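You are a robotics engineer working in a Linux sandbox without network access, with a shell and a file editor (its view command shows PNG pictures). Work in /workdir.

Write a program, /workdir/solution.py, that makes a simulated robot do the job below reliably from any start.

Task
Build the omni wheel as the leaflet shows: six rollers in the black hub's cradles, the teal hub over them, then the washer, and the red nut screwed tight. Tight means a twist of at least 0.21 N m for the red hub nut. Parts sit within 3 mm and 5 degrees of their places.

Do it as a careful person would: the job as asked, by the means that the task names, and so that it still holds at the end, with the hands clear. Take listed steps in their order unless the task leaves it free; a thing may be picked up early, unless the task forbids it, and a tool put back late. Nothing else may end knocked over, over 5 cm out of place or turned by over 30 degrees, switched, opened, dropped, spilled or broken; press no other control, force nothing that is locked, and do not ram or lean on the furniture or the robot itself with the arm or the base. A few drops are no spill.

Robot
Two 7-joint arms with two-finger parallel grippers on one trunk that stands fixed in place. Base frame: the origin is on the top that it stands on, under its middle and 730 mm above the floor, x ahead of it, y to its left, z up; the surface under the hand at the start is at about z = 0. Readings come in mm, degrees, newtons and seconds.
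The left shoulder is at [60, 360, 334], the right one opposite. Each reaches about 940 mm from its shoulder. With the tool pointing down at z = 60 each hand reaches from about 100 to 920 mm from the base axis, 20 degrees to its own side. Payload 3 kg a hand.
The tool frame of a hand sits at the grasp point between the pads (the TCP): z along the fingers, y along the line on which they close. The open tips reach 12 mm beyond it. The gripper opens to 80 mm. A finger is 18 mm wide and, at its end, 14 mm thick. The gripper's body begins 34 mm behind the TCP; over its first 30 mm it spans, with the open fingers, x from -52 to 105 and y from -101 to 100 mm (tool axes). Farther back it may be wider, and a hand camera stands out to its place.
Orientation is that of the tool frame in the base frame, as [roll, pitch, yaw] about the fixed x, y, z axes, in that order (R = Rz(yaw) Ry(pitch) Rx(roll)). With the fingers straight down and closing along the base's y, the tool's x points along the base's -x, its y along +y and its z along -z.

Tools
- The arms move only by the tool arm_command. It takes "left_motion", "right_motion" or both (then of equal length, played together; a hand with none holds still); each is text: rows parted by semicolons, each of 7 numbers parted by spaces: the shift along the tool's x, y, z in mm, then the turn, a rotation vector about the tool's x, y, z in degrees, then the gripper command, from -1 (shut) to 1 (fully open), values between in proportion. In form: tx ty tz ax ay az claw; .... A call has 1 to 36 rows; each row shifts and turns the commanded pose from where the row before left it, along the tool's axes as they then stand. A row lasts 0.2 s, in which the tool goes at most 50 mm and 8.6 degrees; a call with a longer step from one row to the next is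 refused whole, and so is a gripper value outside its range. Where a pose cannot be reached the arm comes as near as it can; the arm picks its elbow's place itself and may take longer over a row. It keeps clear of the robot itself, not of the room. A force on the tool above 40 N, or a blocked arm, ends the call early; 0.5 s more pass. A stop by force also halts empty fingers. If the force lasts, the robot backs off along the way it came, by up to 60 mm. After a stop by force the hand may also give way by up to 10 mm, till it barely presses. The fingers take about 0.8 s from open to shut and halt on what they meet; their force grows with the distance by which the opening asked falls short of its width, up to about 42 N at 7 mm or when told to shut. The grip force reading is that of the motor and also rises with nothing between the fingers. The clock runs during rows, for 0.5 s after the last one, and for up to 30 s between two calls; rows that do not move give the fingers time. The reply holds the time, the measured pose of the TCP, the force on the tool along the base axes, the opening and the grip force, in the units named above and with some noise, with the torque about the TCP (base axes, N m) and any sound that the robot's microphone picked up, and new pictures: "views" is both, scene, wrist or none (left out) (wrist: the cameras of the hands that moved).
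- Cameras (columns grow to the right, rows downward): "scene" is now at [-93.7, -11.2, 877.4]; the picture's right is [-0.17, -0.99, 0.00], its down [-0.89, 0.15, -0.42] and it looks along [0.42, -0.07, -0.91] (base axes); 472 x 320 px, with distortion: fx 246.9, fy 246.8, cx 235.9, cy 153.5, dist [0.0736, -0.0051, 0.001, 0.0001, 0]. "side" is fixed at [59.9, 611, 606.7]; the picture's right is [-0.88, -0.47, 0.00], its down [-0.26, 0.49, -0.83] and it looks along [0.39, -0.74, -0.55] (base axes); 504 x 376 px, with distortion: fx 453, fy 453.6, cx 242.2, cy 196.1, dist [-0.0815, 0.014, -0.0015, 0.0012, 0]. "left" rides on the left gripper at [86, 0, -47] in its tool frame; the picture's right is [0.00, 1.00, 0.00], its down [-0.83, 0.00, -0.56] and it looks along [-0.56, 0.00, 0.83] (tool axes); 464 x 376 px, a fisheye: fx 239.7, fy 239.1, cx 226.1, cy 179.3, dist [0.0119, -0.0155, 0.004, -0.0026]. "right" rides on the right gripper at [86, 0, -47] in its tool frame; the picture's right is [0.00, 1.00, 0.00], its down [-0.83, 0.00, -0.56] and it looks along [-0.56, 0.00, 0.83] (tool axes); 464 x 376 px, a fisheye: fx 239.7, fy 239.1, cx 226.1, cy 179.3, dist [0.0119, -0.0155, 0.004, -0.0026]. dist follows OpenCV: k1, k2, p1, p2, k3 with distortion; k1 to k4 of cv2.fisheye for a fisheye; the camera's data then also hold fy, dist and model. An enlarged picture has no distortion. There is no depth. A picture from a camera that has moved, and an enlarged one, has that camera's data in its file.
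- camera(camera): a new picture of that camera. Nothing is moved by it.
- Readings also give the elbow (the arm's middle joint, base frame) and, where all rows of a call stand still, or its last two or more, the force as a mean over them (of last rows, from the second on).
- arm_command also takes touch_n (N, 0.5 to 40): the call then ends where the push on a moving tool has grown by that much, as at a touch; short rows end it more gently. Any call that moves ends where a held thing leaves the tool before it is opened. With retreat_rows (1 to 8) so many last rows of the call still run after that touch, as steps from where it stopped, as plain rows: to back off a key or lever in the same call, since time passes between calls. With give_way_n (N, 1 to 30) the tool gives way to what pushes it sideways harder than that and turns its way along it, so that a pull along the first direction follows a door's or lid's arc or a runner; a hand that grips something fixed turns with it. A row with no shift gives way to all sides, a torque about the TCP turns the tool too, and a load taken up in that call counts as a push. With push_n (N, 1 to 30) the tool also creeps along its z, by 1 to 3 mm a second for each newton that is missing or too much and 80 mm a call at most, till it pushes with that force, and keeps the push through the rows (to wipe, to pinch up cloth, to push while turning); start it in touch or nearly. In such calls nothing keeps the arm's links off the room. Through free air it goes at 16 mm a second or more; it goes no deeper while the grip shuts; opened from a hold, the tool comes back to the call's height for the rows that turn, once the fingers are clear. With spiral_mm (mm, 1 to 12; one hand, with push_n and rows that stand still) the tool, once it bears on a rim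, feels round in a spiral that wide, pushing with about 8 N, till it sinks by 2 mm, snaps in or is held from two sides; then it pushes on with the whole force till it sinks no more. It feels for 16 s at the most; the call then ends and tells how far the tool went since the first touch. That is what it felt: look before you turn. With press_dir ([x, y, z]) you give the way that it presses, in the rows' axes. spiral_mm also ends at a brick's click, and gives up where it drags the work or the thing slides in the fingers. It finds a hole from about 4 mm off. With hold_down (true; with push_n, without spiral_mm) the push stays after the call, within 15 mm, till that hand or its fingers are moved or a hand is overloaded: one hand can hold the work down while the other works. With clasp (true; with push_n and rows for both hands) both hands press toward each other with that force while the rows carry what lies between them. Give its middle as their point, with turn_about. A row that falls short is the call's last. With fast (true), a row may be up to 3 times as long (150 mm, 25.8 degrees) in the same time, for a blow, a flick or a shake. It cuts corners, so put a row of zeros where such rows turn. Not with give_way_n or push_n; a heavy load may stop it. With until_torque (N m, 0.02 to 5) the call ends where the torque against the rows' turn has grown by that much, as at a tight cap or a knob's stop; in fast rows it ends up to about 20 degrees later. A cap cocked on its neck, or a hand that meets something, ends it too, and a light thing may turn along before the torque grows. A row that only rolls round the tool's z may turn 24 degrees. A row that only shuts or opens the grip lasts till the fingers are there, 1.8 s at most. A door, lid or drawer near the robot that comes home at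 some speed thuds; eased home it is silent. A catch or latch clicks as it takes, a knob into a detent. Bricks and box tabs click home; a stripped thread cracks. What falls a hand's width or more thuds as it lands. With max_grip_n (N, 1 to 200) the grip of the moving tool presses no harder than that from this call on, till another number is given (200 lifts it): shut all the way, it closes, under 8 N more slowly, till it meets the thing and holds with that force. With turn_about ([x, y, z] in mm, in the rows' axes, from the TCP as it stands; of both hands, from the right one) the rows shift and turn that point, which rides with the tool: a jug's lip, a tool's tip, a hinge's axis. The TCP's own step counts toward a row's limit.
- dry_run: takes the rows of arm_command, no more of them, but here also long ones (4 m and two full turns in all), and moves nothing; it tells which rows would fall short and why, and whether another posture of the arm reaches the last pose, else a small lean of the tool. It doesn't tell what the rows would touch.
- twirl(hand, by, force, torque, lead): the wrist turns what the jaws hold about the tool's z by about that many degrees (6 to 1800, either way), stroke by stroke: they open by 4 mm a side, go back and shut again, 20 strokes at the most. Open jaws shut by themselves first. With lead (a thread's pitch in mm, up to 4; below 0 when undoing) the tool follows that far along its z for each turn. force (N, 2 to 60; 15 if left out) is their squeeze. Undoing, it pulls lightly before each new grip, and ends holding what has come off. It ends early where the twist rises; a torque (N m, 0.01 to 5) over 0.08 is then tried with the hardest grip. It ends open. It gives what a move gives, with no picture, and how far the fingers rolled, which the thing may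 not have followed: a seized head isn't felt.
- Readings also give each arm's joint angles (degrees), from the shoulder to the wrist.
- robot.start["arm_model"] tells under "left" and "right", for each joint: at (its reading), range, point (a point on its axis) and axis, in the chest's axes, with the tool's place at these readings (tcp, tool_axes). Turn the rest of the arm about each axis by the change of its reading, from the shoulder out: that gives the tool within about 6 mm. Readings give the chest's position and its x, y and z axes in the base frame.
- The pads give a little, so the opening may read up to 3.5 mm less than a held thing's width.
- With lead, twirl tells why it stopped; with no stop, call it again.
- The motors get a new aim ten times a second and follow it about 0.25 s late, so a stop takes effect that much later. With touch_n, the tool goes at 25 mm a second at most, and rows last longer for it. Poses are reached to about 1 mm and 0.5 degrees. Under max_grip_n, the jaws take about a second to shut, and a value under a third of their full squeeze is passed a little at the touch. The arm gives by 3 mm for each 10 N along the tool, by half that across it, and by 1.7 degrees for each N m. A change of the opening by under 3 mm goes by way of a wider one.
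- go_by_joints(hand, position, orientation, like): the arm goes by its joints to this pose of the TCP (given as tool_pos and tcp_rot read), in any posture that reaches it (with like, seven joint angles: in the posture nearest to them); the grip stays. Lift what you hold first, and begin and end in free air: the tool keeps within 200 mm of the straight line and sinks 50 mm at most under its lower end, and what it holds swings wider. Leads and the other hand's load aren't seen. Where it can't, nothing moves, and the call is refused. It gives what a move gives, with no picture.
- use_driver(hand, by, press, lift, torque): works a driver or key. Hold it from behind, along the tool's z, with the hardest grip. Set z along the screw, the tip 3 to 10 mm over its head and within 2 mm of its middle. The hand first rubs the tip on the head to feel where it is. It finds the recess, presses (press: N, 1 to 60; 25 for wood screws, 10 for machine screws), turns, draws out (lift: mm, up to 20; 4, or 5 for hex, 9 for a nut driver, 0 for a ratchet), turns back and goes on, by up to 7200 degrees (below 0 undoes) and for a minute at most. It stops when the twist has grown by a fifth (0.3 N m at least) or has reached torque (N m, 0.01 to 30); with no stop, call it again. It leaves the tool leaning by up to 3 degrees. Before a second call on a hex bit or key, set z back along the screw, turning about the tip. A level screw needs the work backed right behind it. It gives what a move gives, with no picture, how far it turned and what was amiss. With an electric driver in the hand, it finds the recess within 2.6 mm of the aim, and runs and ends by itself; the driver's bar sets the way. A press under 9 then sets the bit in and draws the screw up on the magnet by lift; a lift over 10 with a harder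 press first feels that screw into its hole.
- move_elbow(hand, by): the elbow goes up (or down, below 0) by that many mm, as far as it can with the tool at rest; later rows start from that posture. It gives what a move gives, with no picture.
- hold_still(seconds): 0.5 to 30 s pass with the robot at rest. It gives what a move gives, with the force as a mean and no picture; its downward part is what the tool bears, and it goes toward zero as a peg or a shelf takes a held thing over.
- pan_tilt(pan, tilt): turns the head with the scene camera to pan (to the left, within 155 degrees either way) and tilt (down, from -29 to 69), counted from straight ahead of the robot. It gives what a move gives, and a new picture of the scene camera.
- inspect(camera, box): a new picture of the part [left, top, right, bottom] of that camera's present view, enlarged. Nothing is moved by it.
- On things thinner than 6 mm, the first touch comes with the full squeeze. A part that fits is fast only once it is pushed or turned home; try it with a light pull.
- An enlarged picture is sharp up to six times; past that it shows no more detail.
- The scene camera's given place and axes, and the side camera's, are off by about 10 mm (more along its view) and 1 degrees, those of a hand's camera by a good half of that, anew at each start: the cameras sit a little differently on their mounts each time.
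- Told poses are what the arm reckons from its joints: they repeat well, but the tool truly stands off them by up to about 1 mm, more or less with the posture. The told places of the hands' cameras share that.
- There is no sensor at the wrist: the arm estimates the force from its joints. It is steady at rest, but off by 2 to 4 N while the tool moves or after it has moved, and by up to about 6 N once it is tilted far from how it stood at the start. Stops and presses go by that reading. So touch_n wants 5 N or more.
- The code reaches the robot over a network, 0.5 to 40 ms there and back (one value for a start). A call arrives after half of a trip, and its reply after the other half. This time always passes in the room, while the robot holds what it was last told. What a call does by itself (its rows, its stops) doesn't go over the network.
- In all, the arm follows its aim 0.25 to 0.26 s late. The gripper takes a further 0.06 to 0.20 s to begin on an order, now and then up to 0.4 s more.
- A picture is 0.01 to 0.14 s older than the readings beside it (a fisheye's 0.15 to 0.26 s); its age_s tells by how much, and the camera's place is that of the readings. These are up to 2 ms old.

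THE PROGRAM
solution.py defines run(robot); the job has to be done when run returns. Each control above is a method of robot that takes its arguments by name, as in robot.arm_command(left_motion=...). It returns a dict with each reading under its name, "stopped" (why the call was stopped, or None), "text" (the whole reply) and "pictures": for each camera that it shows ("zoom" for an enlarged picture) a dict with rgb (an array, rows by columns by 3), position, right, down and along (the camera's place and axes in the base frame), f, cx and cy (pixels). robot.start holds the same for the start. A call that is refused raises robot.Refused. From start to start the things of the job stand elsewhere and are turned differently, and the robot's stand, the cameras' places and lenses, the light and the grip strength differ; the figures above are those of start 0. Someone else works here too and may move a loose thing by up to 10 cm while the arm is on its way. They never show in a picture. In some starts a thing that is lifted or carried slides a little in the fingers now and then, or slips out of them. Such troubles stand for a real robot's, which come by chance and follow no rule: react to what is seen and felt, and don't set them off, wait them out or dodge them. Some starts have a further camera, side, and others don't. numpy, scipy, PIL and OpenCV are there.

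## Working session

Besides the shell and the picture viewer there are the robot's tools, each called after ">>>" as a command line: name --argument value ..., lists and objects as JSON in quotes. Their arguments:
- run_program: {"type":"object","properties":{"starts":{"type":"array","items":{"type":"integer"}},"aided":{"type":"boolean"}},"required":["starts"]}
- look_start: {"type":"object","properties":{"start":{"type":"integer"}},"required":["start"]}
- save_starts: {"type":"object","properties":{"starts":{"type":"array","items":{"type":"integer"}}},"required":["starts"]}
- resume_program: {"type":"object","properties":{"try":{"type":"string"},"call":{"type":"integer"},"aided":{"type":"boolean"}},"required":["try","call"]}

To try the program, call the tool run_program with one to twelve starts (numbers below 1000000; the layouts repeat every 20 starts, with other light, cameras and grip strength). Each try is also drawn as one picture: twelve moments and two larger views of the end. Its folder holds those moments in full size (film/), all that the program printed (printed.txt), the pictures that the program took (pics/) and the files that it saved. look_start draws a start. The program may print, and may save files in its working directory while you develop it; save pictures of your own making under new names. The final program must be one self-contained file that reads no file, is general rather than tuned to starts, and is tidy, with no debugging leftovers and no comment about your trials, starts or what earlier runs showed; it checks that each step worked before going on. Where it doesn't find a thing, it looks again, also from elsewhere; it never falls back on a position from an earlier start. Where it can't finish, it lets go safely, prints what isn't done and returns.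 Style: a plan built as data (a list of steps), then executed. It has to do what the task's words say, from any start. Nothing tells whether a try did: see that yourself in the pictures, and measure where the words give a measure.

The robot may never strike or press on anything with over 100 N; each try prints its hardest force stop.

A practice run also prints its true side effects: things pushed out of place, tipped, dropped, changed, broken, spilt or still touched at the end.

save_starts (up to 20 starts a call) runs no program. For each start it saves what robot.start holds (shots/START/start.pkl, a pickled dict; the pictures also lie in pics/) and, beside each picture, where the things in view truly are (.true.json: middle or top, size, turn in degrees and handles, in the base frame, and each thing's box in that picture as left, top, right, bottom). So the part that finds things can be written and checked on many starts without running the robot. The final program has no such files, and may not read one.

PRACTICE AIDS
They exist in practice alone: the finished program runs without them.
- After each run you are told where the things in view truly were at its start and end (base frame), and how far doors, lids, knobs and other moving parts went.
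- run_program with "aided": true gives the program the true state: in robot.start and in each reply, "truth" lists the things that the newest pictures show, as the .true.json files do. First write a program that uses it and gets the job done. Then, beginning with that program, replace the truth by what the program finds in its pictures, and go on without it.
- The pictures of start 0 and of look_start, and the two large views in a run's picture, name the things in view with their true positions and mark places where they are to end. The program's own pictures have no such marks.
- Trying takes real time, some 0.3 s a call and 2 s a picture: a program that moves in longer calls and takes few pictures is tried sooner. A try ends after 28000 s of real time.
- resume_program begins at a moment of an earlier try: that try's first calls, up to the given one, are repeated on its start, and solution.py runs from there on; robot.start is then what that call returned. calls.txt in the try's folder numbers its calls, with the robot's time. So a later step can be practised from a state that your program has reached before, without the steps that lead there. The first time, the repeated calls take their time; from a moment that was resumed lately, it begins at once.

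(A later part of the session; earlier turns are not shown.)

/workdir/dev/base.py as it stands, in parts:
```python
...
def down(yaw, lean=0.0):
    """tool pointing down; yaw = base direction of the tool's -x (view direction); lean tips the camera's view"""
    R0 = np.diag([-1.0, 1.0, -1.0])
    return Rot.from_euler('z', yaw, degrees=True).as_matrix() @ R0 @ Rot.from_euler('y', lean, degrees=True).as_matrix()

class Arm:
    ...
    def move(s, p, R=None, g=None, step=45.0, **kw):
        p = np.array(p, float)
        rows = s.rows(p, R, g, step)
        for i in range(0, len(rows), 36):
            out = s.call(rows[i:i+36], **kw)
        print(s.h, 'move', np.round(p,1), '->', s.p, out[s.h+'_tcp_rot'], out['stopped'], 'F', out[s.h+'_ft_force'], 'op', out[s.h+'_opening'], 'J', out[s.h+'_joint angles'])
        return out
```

```bash
cd /workdir; ls -R runs/003_start0; cat runs/003_start0/printed.txt | head -30; cat runs/003_start0/calls.txt
```

```text
runs/003_start0:
calls.txt
film
film.png
log.pkl
pics
printed.txt
solution.py

runs/003_start0/film:
00_0s.png
01_0s.png
02_0s.png
03_5s.png
04_5s.png
05_5s.png
06_5s.png
07_5s.png
08_5s.png
09_8s.png
10_8s.png
11_8s.png

runs/003_start0/pics:
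000_left.json
000_left.png
000_right.json
000_right.png
000_scene.json
000_scene.png
000_side.json
000_side.png
001_zoom.json
001_zoom.png
002_zoom.json
002_zoom.png
003_zoom.json
003_zoom.png
006_right.json
006_right.png
007_zoom.json
007_zoom.png
010_right.json
010_right.png
012_right.json
012_right.png
013_zoom.json
013_zoom.png
015_right.json
015_right.png
3.10 times; it has an f, cx and cy of its own
{'position': array([-93.7, -11.2, 877.4]), 'right': array([-0.1658, -0.9862,  0.    ]), 'down': array([-0.8932,  0.1502, -0.4239]), 'along': array([ 0.418 , -0.0703, -0.9057]), 'f': 765.9, 'cx': 276.8, 'cy': 406.5, 'age_s': 0.049} (319, 472, 3)
{'position': array([-93.7, -11.2, 877.4]), 'right': array([-0.1658, -0.9862,  0.    ]), 'down': array([-0.8932,  0.1502, -0.4239]), 'along': array([ 0.418 , -0.0703, -0.9057]), 'f': 691.1, 'cx': 238.4, 'cy': 169.2, 'age_s': 0.033} (319, 472, 3)
right move [330. -70. 330.] -> [329.3 -70.2 330.1] [-179.9, 0.1, -180.0] None F [0.7, -0.8, -0.3] op 79.9 J [19.4, -29.5, 25.7, 145.6, 13.9, 62.2, 35.6]
right move [330. -70. 110.] -> [330.1 -68.9 110.7] [-179.9, 0.0, -180.0] None F [0.6, -1.1, 1.0] op 79.9 J [13.0, 2.7, 33.3, 156.7, -4.1, 21.2, 50.1]
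taken
{'position': array([244.4, -68.7, 158.4]), 'right': array([-7.0e-04,  1.0e+00, -2.2e-03]), 'down': array([0.8272, 0.0018, 0.5618]), 'along': array([ 0.5619, -0.0014, -0.8272]), 'f': 437.8, 'cx': 232.1, 'cy': 396.9, 'age_s': 0.204} (464, 464, 3)
right move [ 300. -215.   90.] -> [ 300.  -215.6   89. ] [179.5, 0.0, -179.9] None F [0.4, 1.2, -0.3] op 79.9 J [-21.5, -12.9, 67.9, 173.7, 49.2, 16.3, -2.0]
right move [ 368. -315.   70.] -> [ 367.8 -314.8   70.8] [-179.7, -0.1, -179.8] None F [-1.8, 0.8, 0.5] op 79.9 J [-55.2, 3.8, 56.9, 170.0, -23.4, 8.7, 24.5]
right move [400. -98.  90.] -> [401.1 -97.9  90.3] [-179.7, 0.0, 179.7] None F [-1.0, -1.2, 0.2] op 79.9 J [-18.7, 17.1, 50.3, 148.6, -34.0, 24.3, 62.3]
1 0.1 s inspect
2 0.1 s inspect
3 0.1 s inspect
4 1.8 s arm_command
5 3.3 s arm_command
6 3.3 s camera
7 3.3 s inspect
8 5.2 s arm_command
9 5.2 s camera
10 6.8 s arm_command
11 6.8 s camera
12 6.8 s inspect
13 8.4 s arm_command
14 8.4 s camera
```

View /workdir/runs/003_start0/film.png

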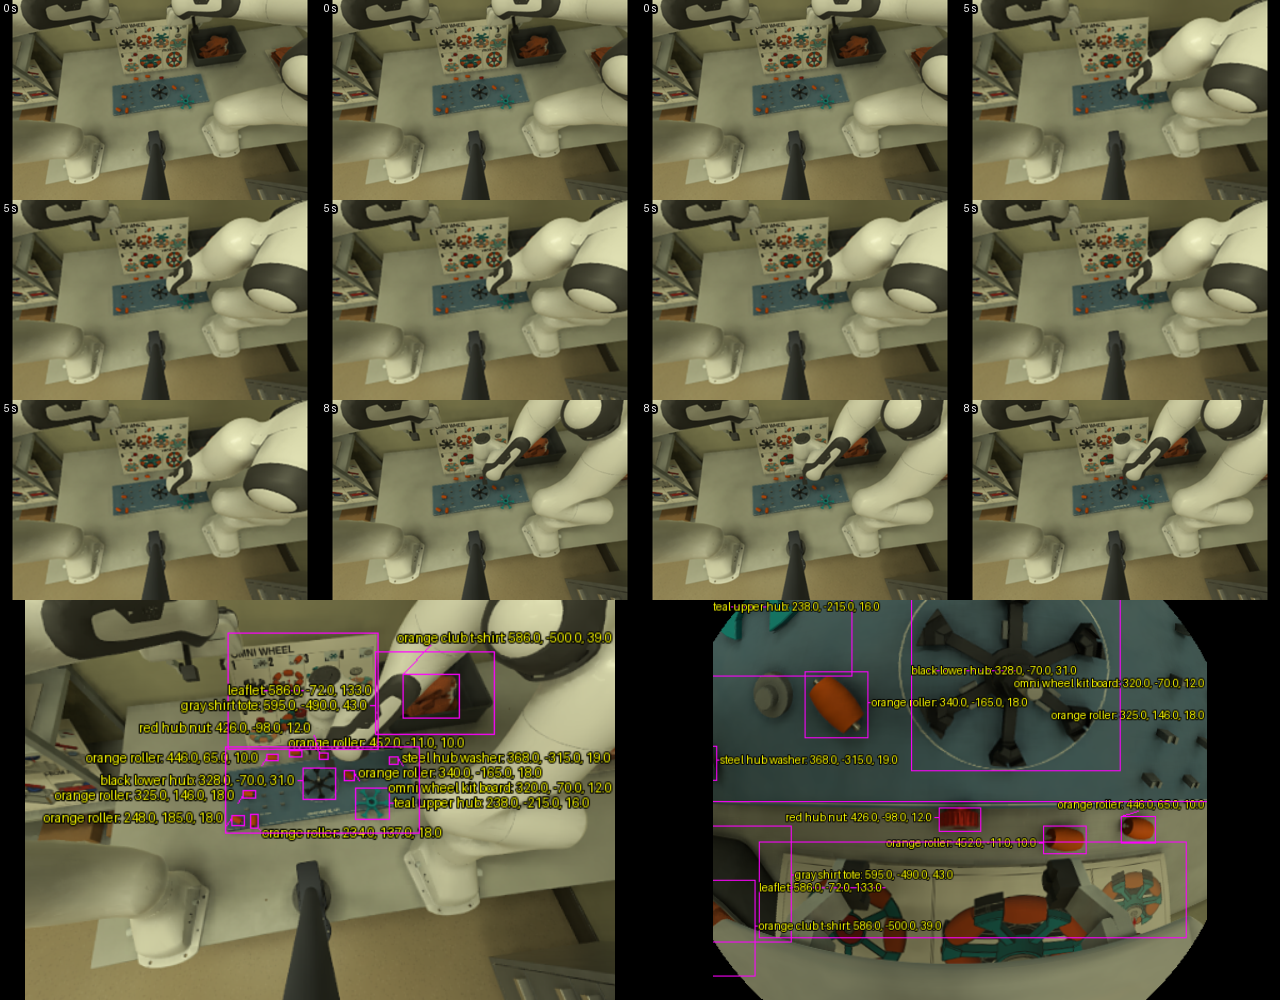

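```bash
cd /workdir; cat > dev/mont.py <<'E'
import sys,cv2,numpy as np
out=sys.argv[1]; scale=float(sys.argv[2]); cols=int(sys.argv[3])
ims=[cv2.imread(f) for f in sys.argv[4:]]
ims=[cv2.resize(i,None,fx=scale,fy=scale,interpolation=cv2.INTER_CUBIC) for i in ims]
for i,f in zip(ims,sys.argv[4:]): cv2.putText(i,f.split('/')[-1][:-4],(3,14),0,0.5,(0,255,255),1)
H=max(i.shape[0] for i in ims);W=max(i.shape[1] for i in ims)
rows=(len(ims)+cols-1)//cols
c=np.zeros((H*rows,W*cols,3),np.uint8)
for k,i in enumerate(ims): c[k//cols*H:k//cols*H+i.shape[0],k%cols*W:k%cols*W+i.shape[1]]=i
cv2.imwrite(out,c)
E
P=runs/003_start0/pics; python3 dev/mont.py pics/m1.png 1.8 2 $P/001_zoom.png $P/003_zoom.png; python3 dev/mont.py pics/m2.png 1.5 2 $P/006_right.png $P/007_zoom.png $P/010_right.png $P/013_zoom.png
```

```text
(no output)
```

View /workdir/pics/m1.png

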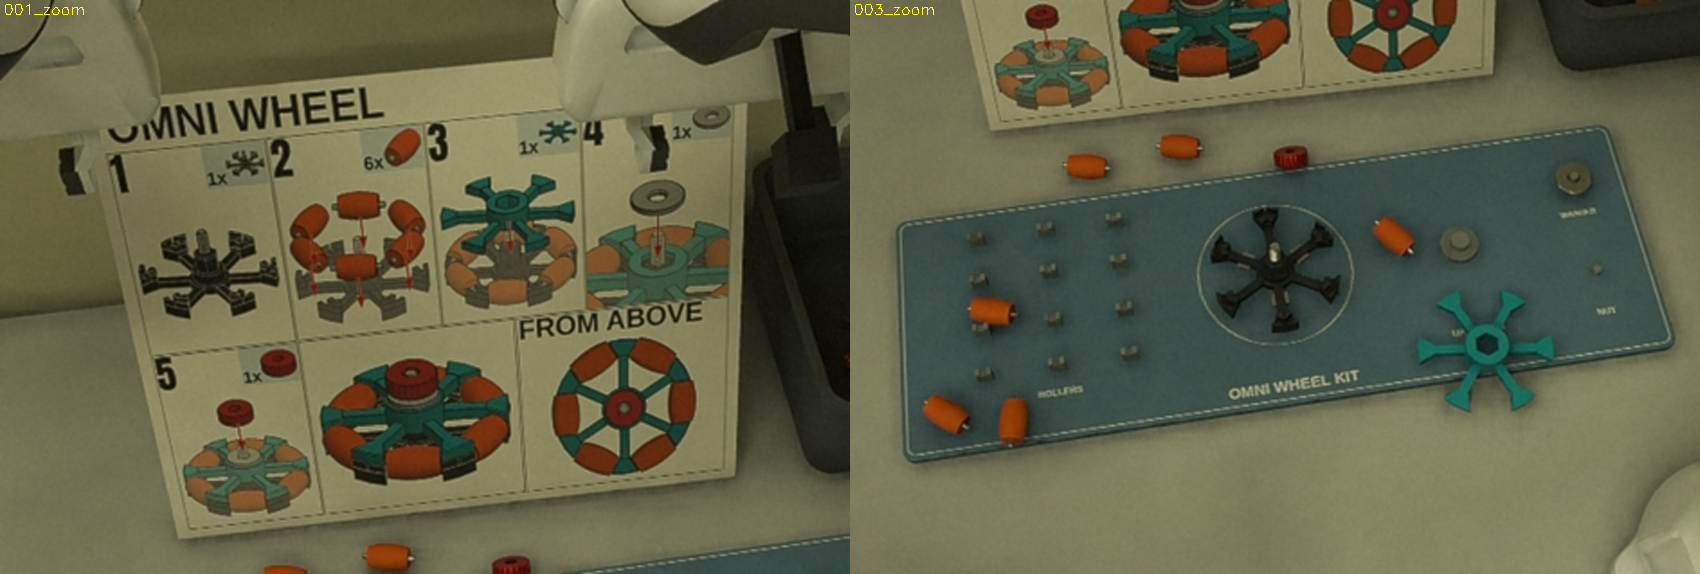

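View /workdir/pics/m2.png

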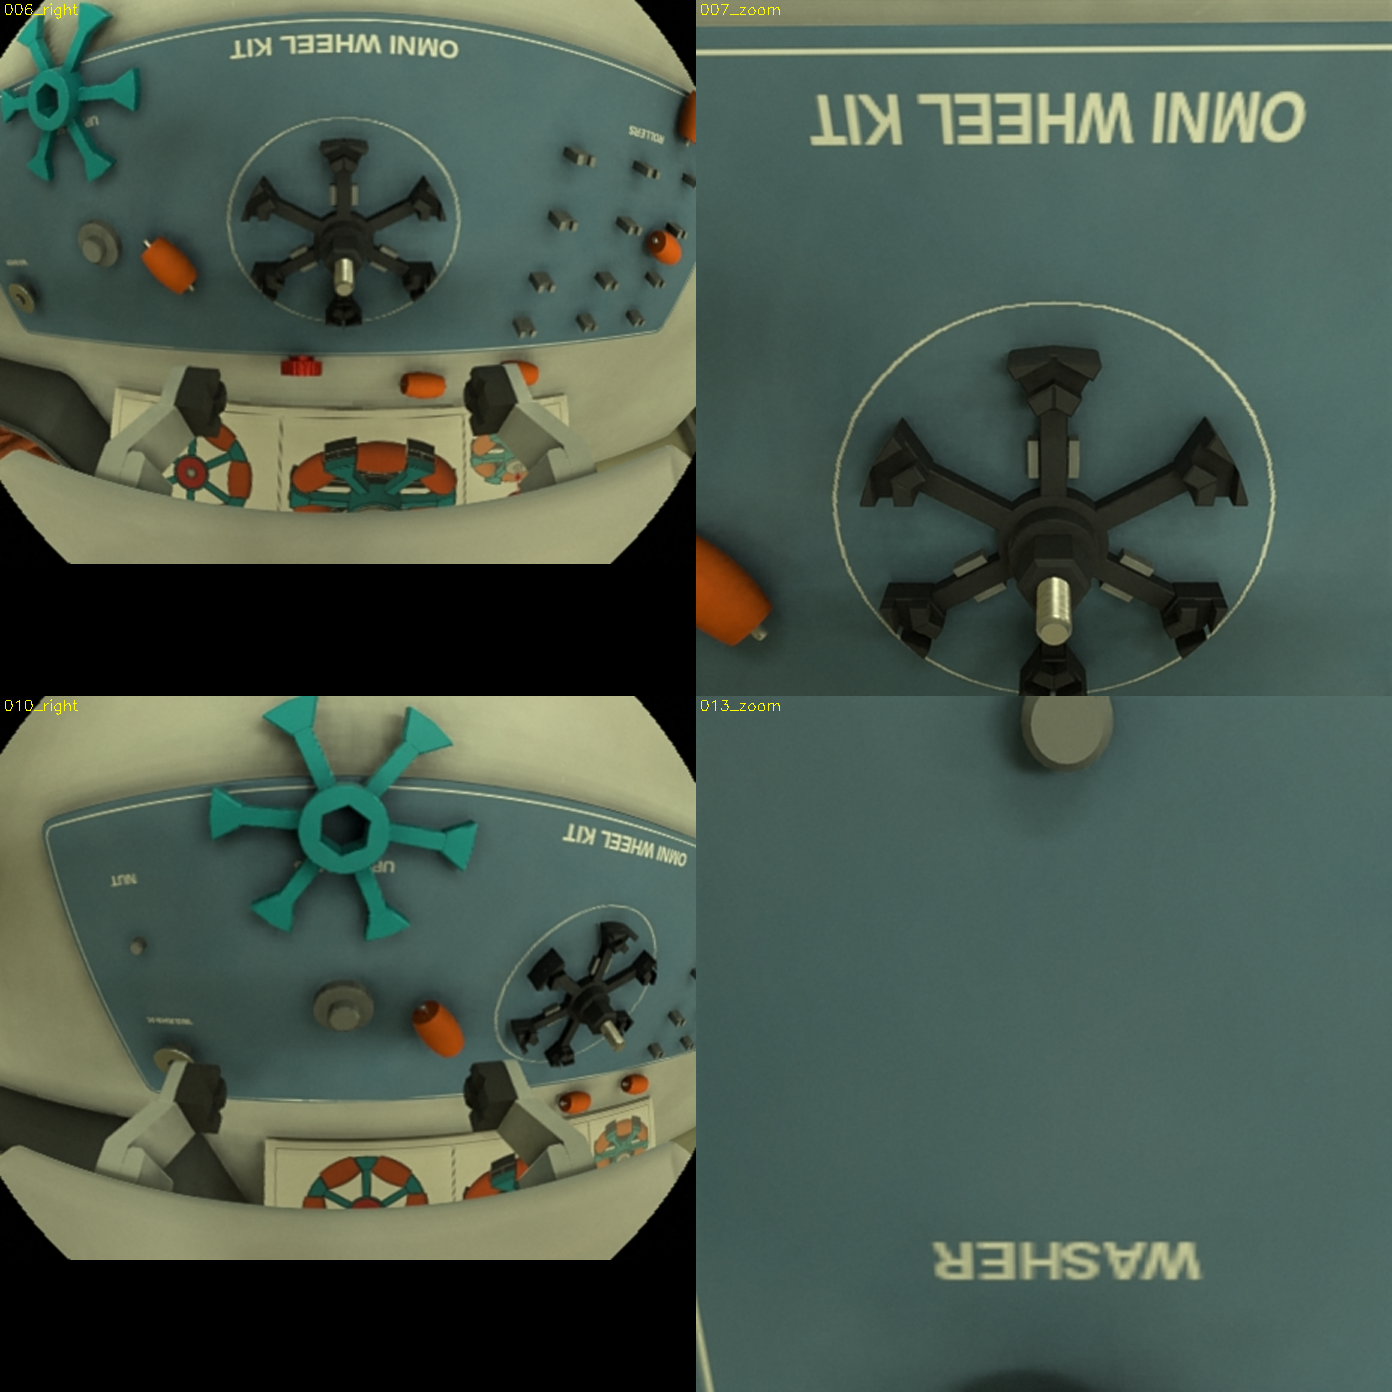

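```bash
cd /workdir; cat >> dev/base.py <<'E'

def cam_axes(pic):
    return np.array([pic['right'], pic['down'], pic['along']], float)

def project(pic, P):
    q = (np.atleast_2d(P) - np.array(pic['position'])) @ cam_axes(pic).T
    a = q[:, :2] / q[:, 2:3]
    r = np.hypot(a[:, 0], a[:, 1]) + 1e-12
    if pic.get('model') == 'fisheye':
        th = np.arctan2(np.hypot(q[:,0],q[:,1]), q[:,2]); k = pic['dist']
        a = q[:, :2]/(np.hypot(q[:,0],q[:,1])+1e-12)[:,None] * (th*(1+k[0]*th**2+k[1]*th**4+k[2]*th**6+k[3]*th**8))[:, None]
    elif pic.get('model') == 'radial':
        k = pic['dist']; a = a * (1+k[0]*r**2+k[1]*r**4)[:, None]
    return a * [pic['f'], pic.get('fy', pic['f'])] + [pic['cx'], pic['cy']]

def hand_cam(robot, arm):
    c = dict(robot.start['pictures'][arm.h]) if arm.h in robot.start['pictures'] else dict(f=239.7,fy=239.1,cx=226.1,cy=179.3,dist=[0.0119,-0.0155,0.004,-0.0026],model='fisheye')
    R = arm.R
    c.update(position=arm.p + R @ [86, 0, -47], right=R @ [0, 1, 0], down=R @ [-0.827, 0, -0.5622], along=R @ [-0.5622, 0, 0.827])
    return c

def zoom(robot, arm, P, half):
    c = hand_cam(robot, arm)
    uv = project(c, np.array(P, float))[0]
    h = half / np.linalg.norm(np.array(P) - c['position']) * c['f']
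    box = [max(0, uv[0]-h), max(0, uv[1]-h), min(464, uv[0]+h), min(376, uv[1]+h)]
    o = robot.inspect(camera=arm.h, box=[int(round(b)) for b in box])
    return o
E
cat dev/base.py > solution.py; cat >> solution.py <<'E'
def run(robot):
    st={'last':robot.start}
    L,R=Arm(robot,'left',st),Arm(robot,'right',st)
    log=[]
    def keep(o,n):
        log.append((n,o['pictures'],o.get('truth'),{k:v for k,v in st['last'].items() if k not in('pictures','truth')}))
        print(n,o['text'][-100:])
    H=np.array([328,-70,25.])
    R.move([330,-70,330],down(0))
    R.move([330,-70,120],down(0))
    R.move([328,-70,90],down(0,-30))   # camera straight down?
    print(hand_cam(robot,R)['along'],hand_cam(robot,R)['position'])
    keep(robot.camera(camera='right'),'a')
    R.move([400,-70,80],down(0))
    keep(zoom(robot,R,H,60),'top')
    keep(zoom(robot,R,H+[-44,0,0],18),'top cradle')
    keep(zoom(robot,R,H+[0,0,10],20),'top stud')
    R.move([300,-70,75],down(0))
    keep(zoom(robot,R,H,60),'obl')
    keep(zoom(robot,R,H+[-44,0,0],18),'obl cradle')
    keep(zoom(robot,R,H+[22,38,0],18),'obl cradle')
    keep(zoom(robot,R,H+[0,0,10],25),'obl stud')
    keep(zoom(robot,R,[340,-165,18],25),'roller')
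    R.move([328,-70,110],down(0))
    R.move([328,-70,110],down(60))
    R.move([328,-70,75],down(60))
    keep(zoom(robot,R,H,60),'obl60')
    R.move([328,-70,110],down(90))
    R.move([328,-130,45],down(90))
    keep(zoom(robot,R,H,60),'side')
    keep(zoom(robot,R,H+[0,0,10],25),'side stud')
    keep(zoom(robot,R,H+[44,0,0],18),'side cradle')
    keep(zoom(robot,R,H+[-22,-38,0],18),'side cradle')
    keep(zoom(robot,R,[340,-165,18],25),'roller')
    R.move([328,-130,110],down(90))
    R.move([368,-315,110],down(40))
    R.move([368,-315,45],down(40))
    keep(zoom(robot,R,[368,-315,18],25),'washer')
    R.move([368,-315,110],down(40))
    R.move([238,-215,110],down(90))
    R.move([238,-215,50],down(90))
    keep(zoom(robot,R,[238,-215,16],60),'teal')
    keep(zoom(robot,R,[238,-215,16],22),'teal')
    R.move([238,-280,50],down(90))
    keep(zoom(robot,R,[238,-215,16],60),'teal')
    R.move([238,-280,110],down(90))
    R.move([410,-98,110],down(0))
    R.move([410,-98,60],down(0))
    keep(zoom(robot,R,[426,-98,12],22),'nut')
    R.move([410,-98,110],down(0))
    pickle.dump(log,open('log.pkl','wb'))
E
```

```text
(no output)
```

>>> run_program --starts '[0]' --aided true

```text
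start 0: the program ran to its end; ended at 31 s after 41 calls; force stops 0; side effects: none; picture: runs/004_start0/film.png
truly, at the start (base frame, mm): orange roller middle [452.0, -11.0, 10.0], turned 75.0 degrees; orange roller middle [234.0, 137.0, 18.0], turned -9.0 degrees; orange roller middle [325.0, 146.0, 18.0], turned -109.0 degrees; orange roller middle [340.0, -165.0, 18.0], turned -143.0 degrees; orange roller middle [446.0, 65.0, 10.0], turned -102.0 degrees; orange roller middle [248.0, 185.0, 18.0], turned -130.0 degrees; teal upper hub middle [238.0, -215.0, 16.0], turned -8.0 degrees; steel hub washer middle [368.0, -315.0, 19.0], turned -90.0 degrees; red hub nut middle [426.0, -98.0, 12.0], turned -119.0 degrees; leaflet middle [586.0, -72.0, 133.0], turned -92.0 degrees; black lower hub middle [328.0, -70.0, 31.0], turned -90.0 degrees; omni wheel kit board middle [320.0, -70.0, 12.0], turned -90.0 degrees; orange club t-shirt middle [586.0, -500.0, 39.0], its own corners (two of the hem, then the upper outer ends) [[667.0, -505.0, 6.0], [591.0, -523.0, 5.0], [570.0, -402.0, 5.0], [647.0, -573.0, 7.0]], the middle of its top edge [494.0, -447.0, 6.0], 17% lying open; gray shirt tote middle [595.0, -490.0, 43.0], turned 90.0 degrees
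truly, at the end (base frame, mm): orange roller middle [452.0, -11.0, 10.0], turned 75.0 degrees; orange roller middle [234.0, 137.0, 18.0], turned -9.0 degrees; orange roller middle [325.0, 146.0, 18.0], turned -109.0 degrees; orange roller middle [340.0, -165.0, 18.0], turned -143.0 degrees; orange roller middle [446.0, 65.0, 10.0], turned -102.0 degrees; orange roller middle [248.0, 185.0, 18.0], turned -130.0 degrees; teal upper hub middle [238.0, -215.0, 16.0], turned -8.0 degrees; steel hub washer middle [368.0, -315.0, 19.0], turned -90.0 degrees; red hub nut middle [426.0, -98.0, 12.0], turned -119.0 degrees; black lower hub middle [328.0, -70.0, 31.0], turned -90.0 degrees; omni wheel kit board middle [320.0, -70.0, 12.0], turned -90.0 degrees; leaflet middle [586.0, -72.0, 133.0], turned -92.0 degrees; gray shirt tote middle [595.0, -490.0, 43.0], turned 90.0 degrees; orange club t-shirt middle [586.0, -500.0, 39.0], its own corners (two of the hem, then the upper outer ends) [[667.0, -505.0, 6.0], [591.0, -523.0, 5.0], [570.0, -402.0, 5.0], [647.0, -573.0, 7.0]], the middle of its top edge [494.0, -447.0, 6.0], 17% lying open
 -0.9, -1.3] op 79.9 J [55.7, 2.0, -8.2, 157.1, 0.6, 21.1, -43.5]
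right move [ 328. -130.   45.] -> [ 327.9 -129.1   44.4] [179.9, 0.4, -90.3] None F [-0.1, 1.3, 0.7] op 79.9 J [49.7, 12.3, -5.3, 162.2, 15.1, 5.6, -60.2]
side 1.83 times; it has an f, cx and cy of its own
side stud 3.91 times; it has an f, cx and cy of its own
side cradle 5.74 times; it has an f, cx and cy of its own
side cradle 5.28 times; it has an f, cx and cy of its own
roller 3.17 times; it has an f, cx and cy of its own
right move [ 328. -130.  110.] -> [ 327.  -130.6  109.5] [-180.0, -0.2, -89.8] None F [0.7, -1.4, -1.1] op 79.9 J [56.1, -3.5, -16.3, 164.7, -3.7, 18.8, -46.9]
right move [ 368. -315.  110.] -> [ 367.6 -314.5  110.6] [179.9, 0.0, -140.4] None F [0.5, 0.2, -0.3] op 79.9 J [29.3, -10.2, -25.2, 171.8, -13.7, 18.0, -22.1]
right move [ 368. -315.   45.] -> [ 368.8 -314.8   45.1] [-179.8, 0.3, -139.8] None F [0.4, 0.2, 0.7] op 79.9 J [24.4, 9.6, -7.5, 168.1, 31.2, 2.3, -54.3]
washer 3.93 times; it has an f, cx and cy of its own
right move [ 368. -315.  110.] -> [ 367.9 -314.9  109.1] [-179.9, -0.1, -139.7] None F [0.6, -0.7, -1.4] op 79.9 J [37.3, -10.4, -34.9, 171.4, -19.8, 18.2, -18.6]
right move [ 238. -215.  110.] -> [ 298.7 -261.6  110. ] [179.9, -0.1, -113.3] None F [1.3, -1.2, -0.3] op 79.9 J [-34.4, -67.0, 88.4, 173.8, 85.6, 67.4, -94.3]
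right move [ 238. -215.   50.] -> [ 295.  -256.   103.4] [179.8, -0.1, -110.8] None F [0.4, -0.7, 0.3] op 79.9 J [-33.5, -68.5, 90.8, 173.7, 88.2, 68.7, -95.9]
teal 2.26 times; it has an f, cx and cy of its own
teal 6.73 times; it has an f, cx and cy of its own
right move [ 238. -280.   50.] -> [ 294.1 -255.9  101.4] [179.8, -0.1, -109.8] None F [0.6, -0.5, -0.1] op 79.9 J [-33.4, -71.7, 92.2, 173.8, 90.0, 71.7, -97.0]
teal 2.23 times; it has an f, cx and cy of its own
right move [ 238. -280.  110.] -> [ 293.2 -255.8  101.3] [179.3, -0.2, -109.3] None F [0.8, -0.9, -0.3] op 79.9 J [-33.6, -72.3, 92.2, 173.7, 89.9, 72.8, -97.6]
right move [410. -98. 110.] -> [ 363.  -162.1  106. ] [180.0, 0.1, -151.7] None F [0.6, 0.1, -0.7] op 79.9 J [-45.9, -64.8, 94.3, 155.6, 82.8, 65.3, -47.3]
right move [410. -98.  60.] -> [409.3 -97.8  60.1] [-179.7, -0.3, 179.9] None F [0.3, -1.7, 0.5] op 79.9 J [-62.7, -55.1, 109.5, 141.0, 78.8, 52.1, -13.4]
nut 5.66 times; it has an f, cx and cy of its own
right move [410. -98. 110.] -> [410.1 -98.6 110. ] [179.6, 0.4, -180.0] None F [0.9, -0.7, -1.6] op 79.9 J [-56.5, -51.8, 100.2, 143.5, 72.3, 54.2, -10.9]
```

```bash
cd /workdir; P=runs/004_start0/pics; head -24 runs/004_start0/printed.txt; ls $P/*.png; F=($P/*zoom.png); python3 dev/mont.py pics/m1.png 1.3 3 ${F[@]:0:9}; python3 dev/mont.py pics/m2.png 1.3 3 ${F[@]:9:10}
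```

```text
right move [330. -70. 330.] -> [329.5 -70.  329.9] [-179.9, 0.1, -180.0] None F [0.5, -0.6, -0.4] op 79.9 J [19.4, -29.4, 25.7, 145.5, 13.8, 62.1, 35.6]
right move [330. -70. 120.] -> [329.7 -69.3 120.7] [-179.9, 0.0, -180.0] None F [0.6, -0.1, 1.5] op 79.9 J [13.3, 0.3, 33.8, 156.9, -0.4, 22.9, 47.5]
right move [328. -70.  90.] -> [328.2 -70.2  89.8] [179.5, 29.9, 179.6] None F [-0.8, 0.2, 1.7] op 79.9 J [130.5, 31.0, -70.2, 165.3, -10.5, -10.3, 77.5]
[ 0.89963148  0.00093631 -0.43664651] [230.21837231 -69.92610525  87.67265017]
a taken
right move [400. -70.  80.] -> [399.1 -70.3  79.7] [-179.5, -0.2, -179.6] None F [-1.2, -0.6, 0.8] op 79.9 J [57.6, 14.1, -15.2, 146.8, 10.1, 20.3, 33.0]
top 1.13 times; it has an f, cx and cy of its own
top cradle 4.57 times; it has an f, cx and cy of its own
top stud 3.51 times; it has an f, cx and cy of its own
right move [300. -70.  75.] -> [300.7 -69.2  74.1] [179.8, 0.4, 179.8] None F [1.4, -0.1, -1.1] op 79.9 J [65.5, 7.7, -13.2, 159.7, 7.3, 12.5, 45.5]
obl 1.89 times; it has an f, cx and cy of its own
obl cradle 6.24 times; it has an f, cx and cy of its own
obl cradle 7.22 times; it has an f, cx and cy of its own
obl stud 4.83 times; it has an f, cx and cy of its own
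roller 4.60 times; it has an f, cx and cy of its own
right move [328. -70. 110.] -> [329.  -70.1 110.3] [-179.9, -0.3, 179.9] None F [0.0, -0.3, -0.9] op 79.9 J [64.0, 2.2, -16.5, 156.9, 2.0, 21.3, 45.8]
right move [328. -70. 110.] -> [327.9 -70.1 110.3] [179.9, 0.1, -119.7] None F [0.2, -0.8, -0.6] op 79.9 J [60.0, 2.0, -12.5, 157.3, 1.7, 20.7, -14.3]
right move [328. -70.  75.] -> [328.1 -70.5  75.4] [-179.8, 0.1, -120.4] None F [-0.2, -0.5, 0.6] op 79.9 J [59.6, 9.1, -10.8, 156.6, 6.3, 14.3, -16.8]
obl60 1.70 times; it has an f, cx and cy of its own
right move [328. -70. 110.] -> [327.7 -69.8 110.3] [179.9, -0.2, -89.6] None F [0.2, -0.9, -1.3] op 79.9 J [55.7, 2.0, -8.2, 157.1, 0.6, 21.1, -43.5]
right move [ 328. -130.   45.] -> [ 327.9 -129.1   44.4] [179.9, 0.4, -90.3] None F [-0.1, 1.3, 0.7] op 79.9 J [49.7, 12.3, -5.3, 162.2, 15.1, 5.6, -60.2]
side 1.83 times; it has an f, cx and cy of its own
side stud 3.91 times; it has an f, cx and cy of its own
side cradle 5.74 times; it has an f, cx and cy of its own
runs/004_start0/pics/000_left.png
runs/004_start0/pics/000_right.png
runs/004_start0/pics/000_scene.png
runs/004_start0/pics/000_side.png
runs/004_start0/pics/005_right.png
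runs/004_start0/pics/007_zoom.png
runs/004_start0/pics/008_zoom.png
runs/004_start0/pics/009_zoom.png
runs/004_start0/pics/011_zoom.png
runs/004_start0/pics/012_zoom.png
runs/004_start0/pics/013_zoom.png
runs/004_start0/pics/014_zoom.png
runs/004_start0/pics/015_zoom.png
runs/004_start0/pics/020_zoom.png
runs/004_start0/pics/023_zoom.png
runs/004_start0/pics/024_zoom.png
runs/004_start0/pics/025_zoom.png
runs/004_start0/pics/026_zoom.png
runs/004_start0/pics/027_zoom.png
runs/004_start0/pics/032_zoom.png
runs/004_start0/pics/037_zoom.png
runs/004_start0/pics/038_zoom.png
runs/004_start0/pics/040_zoom.png
runs/004_start0/pics/045_zoom.png
```

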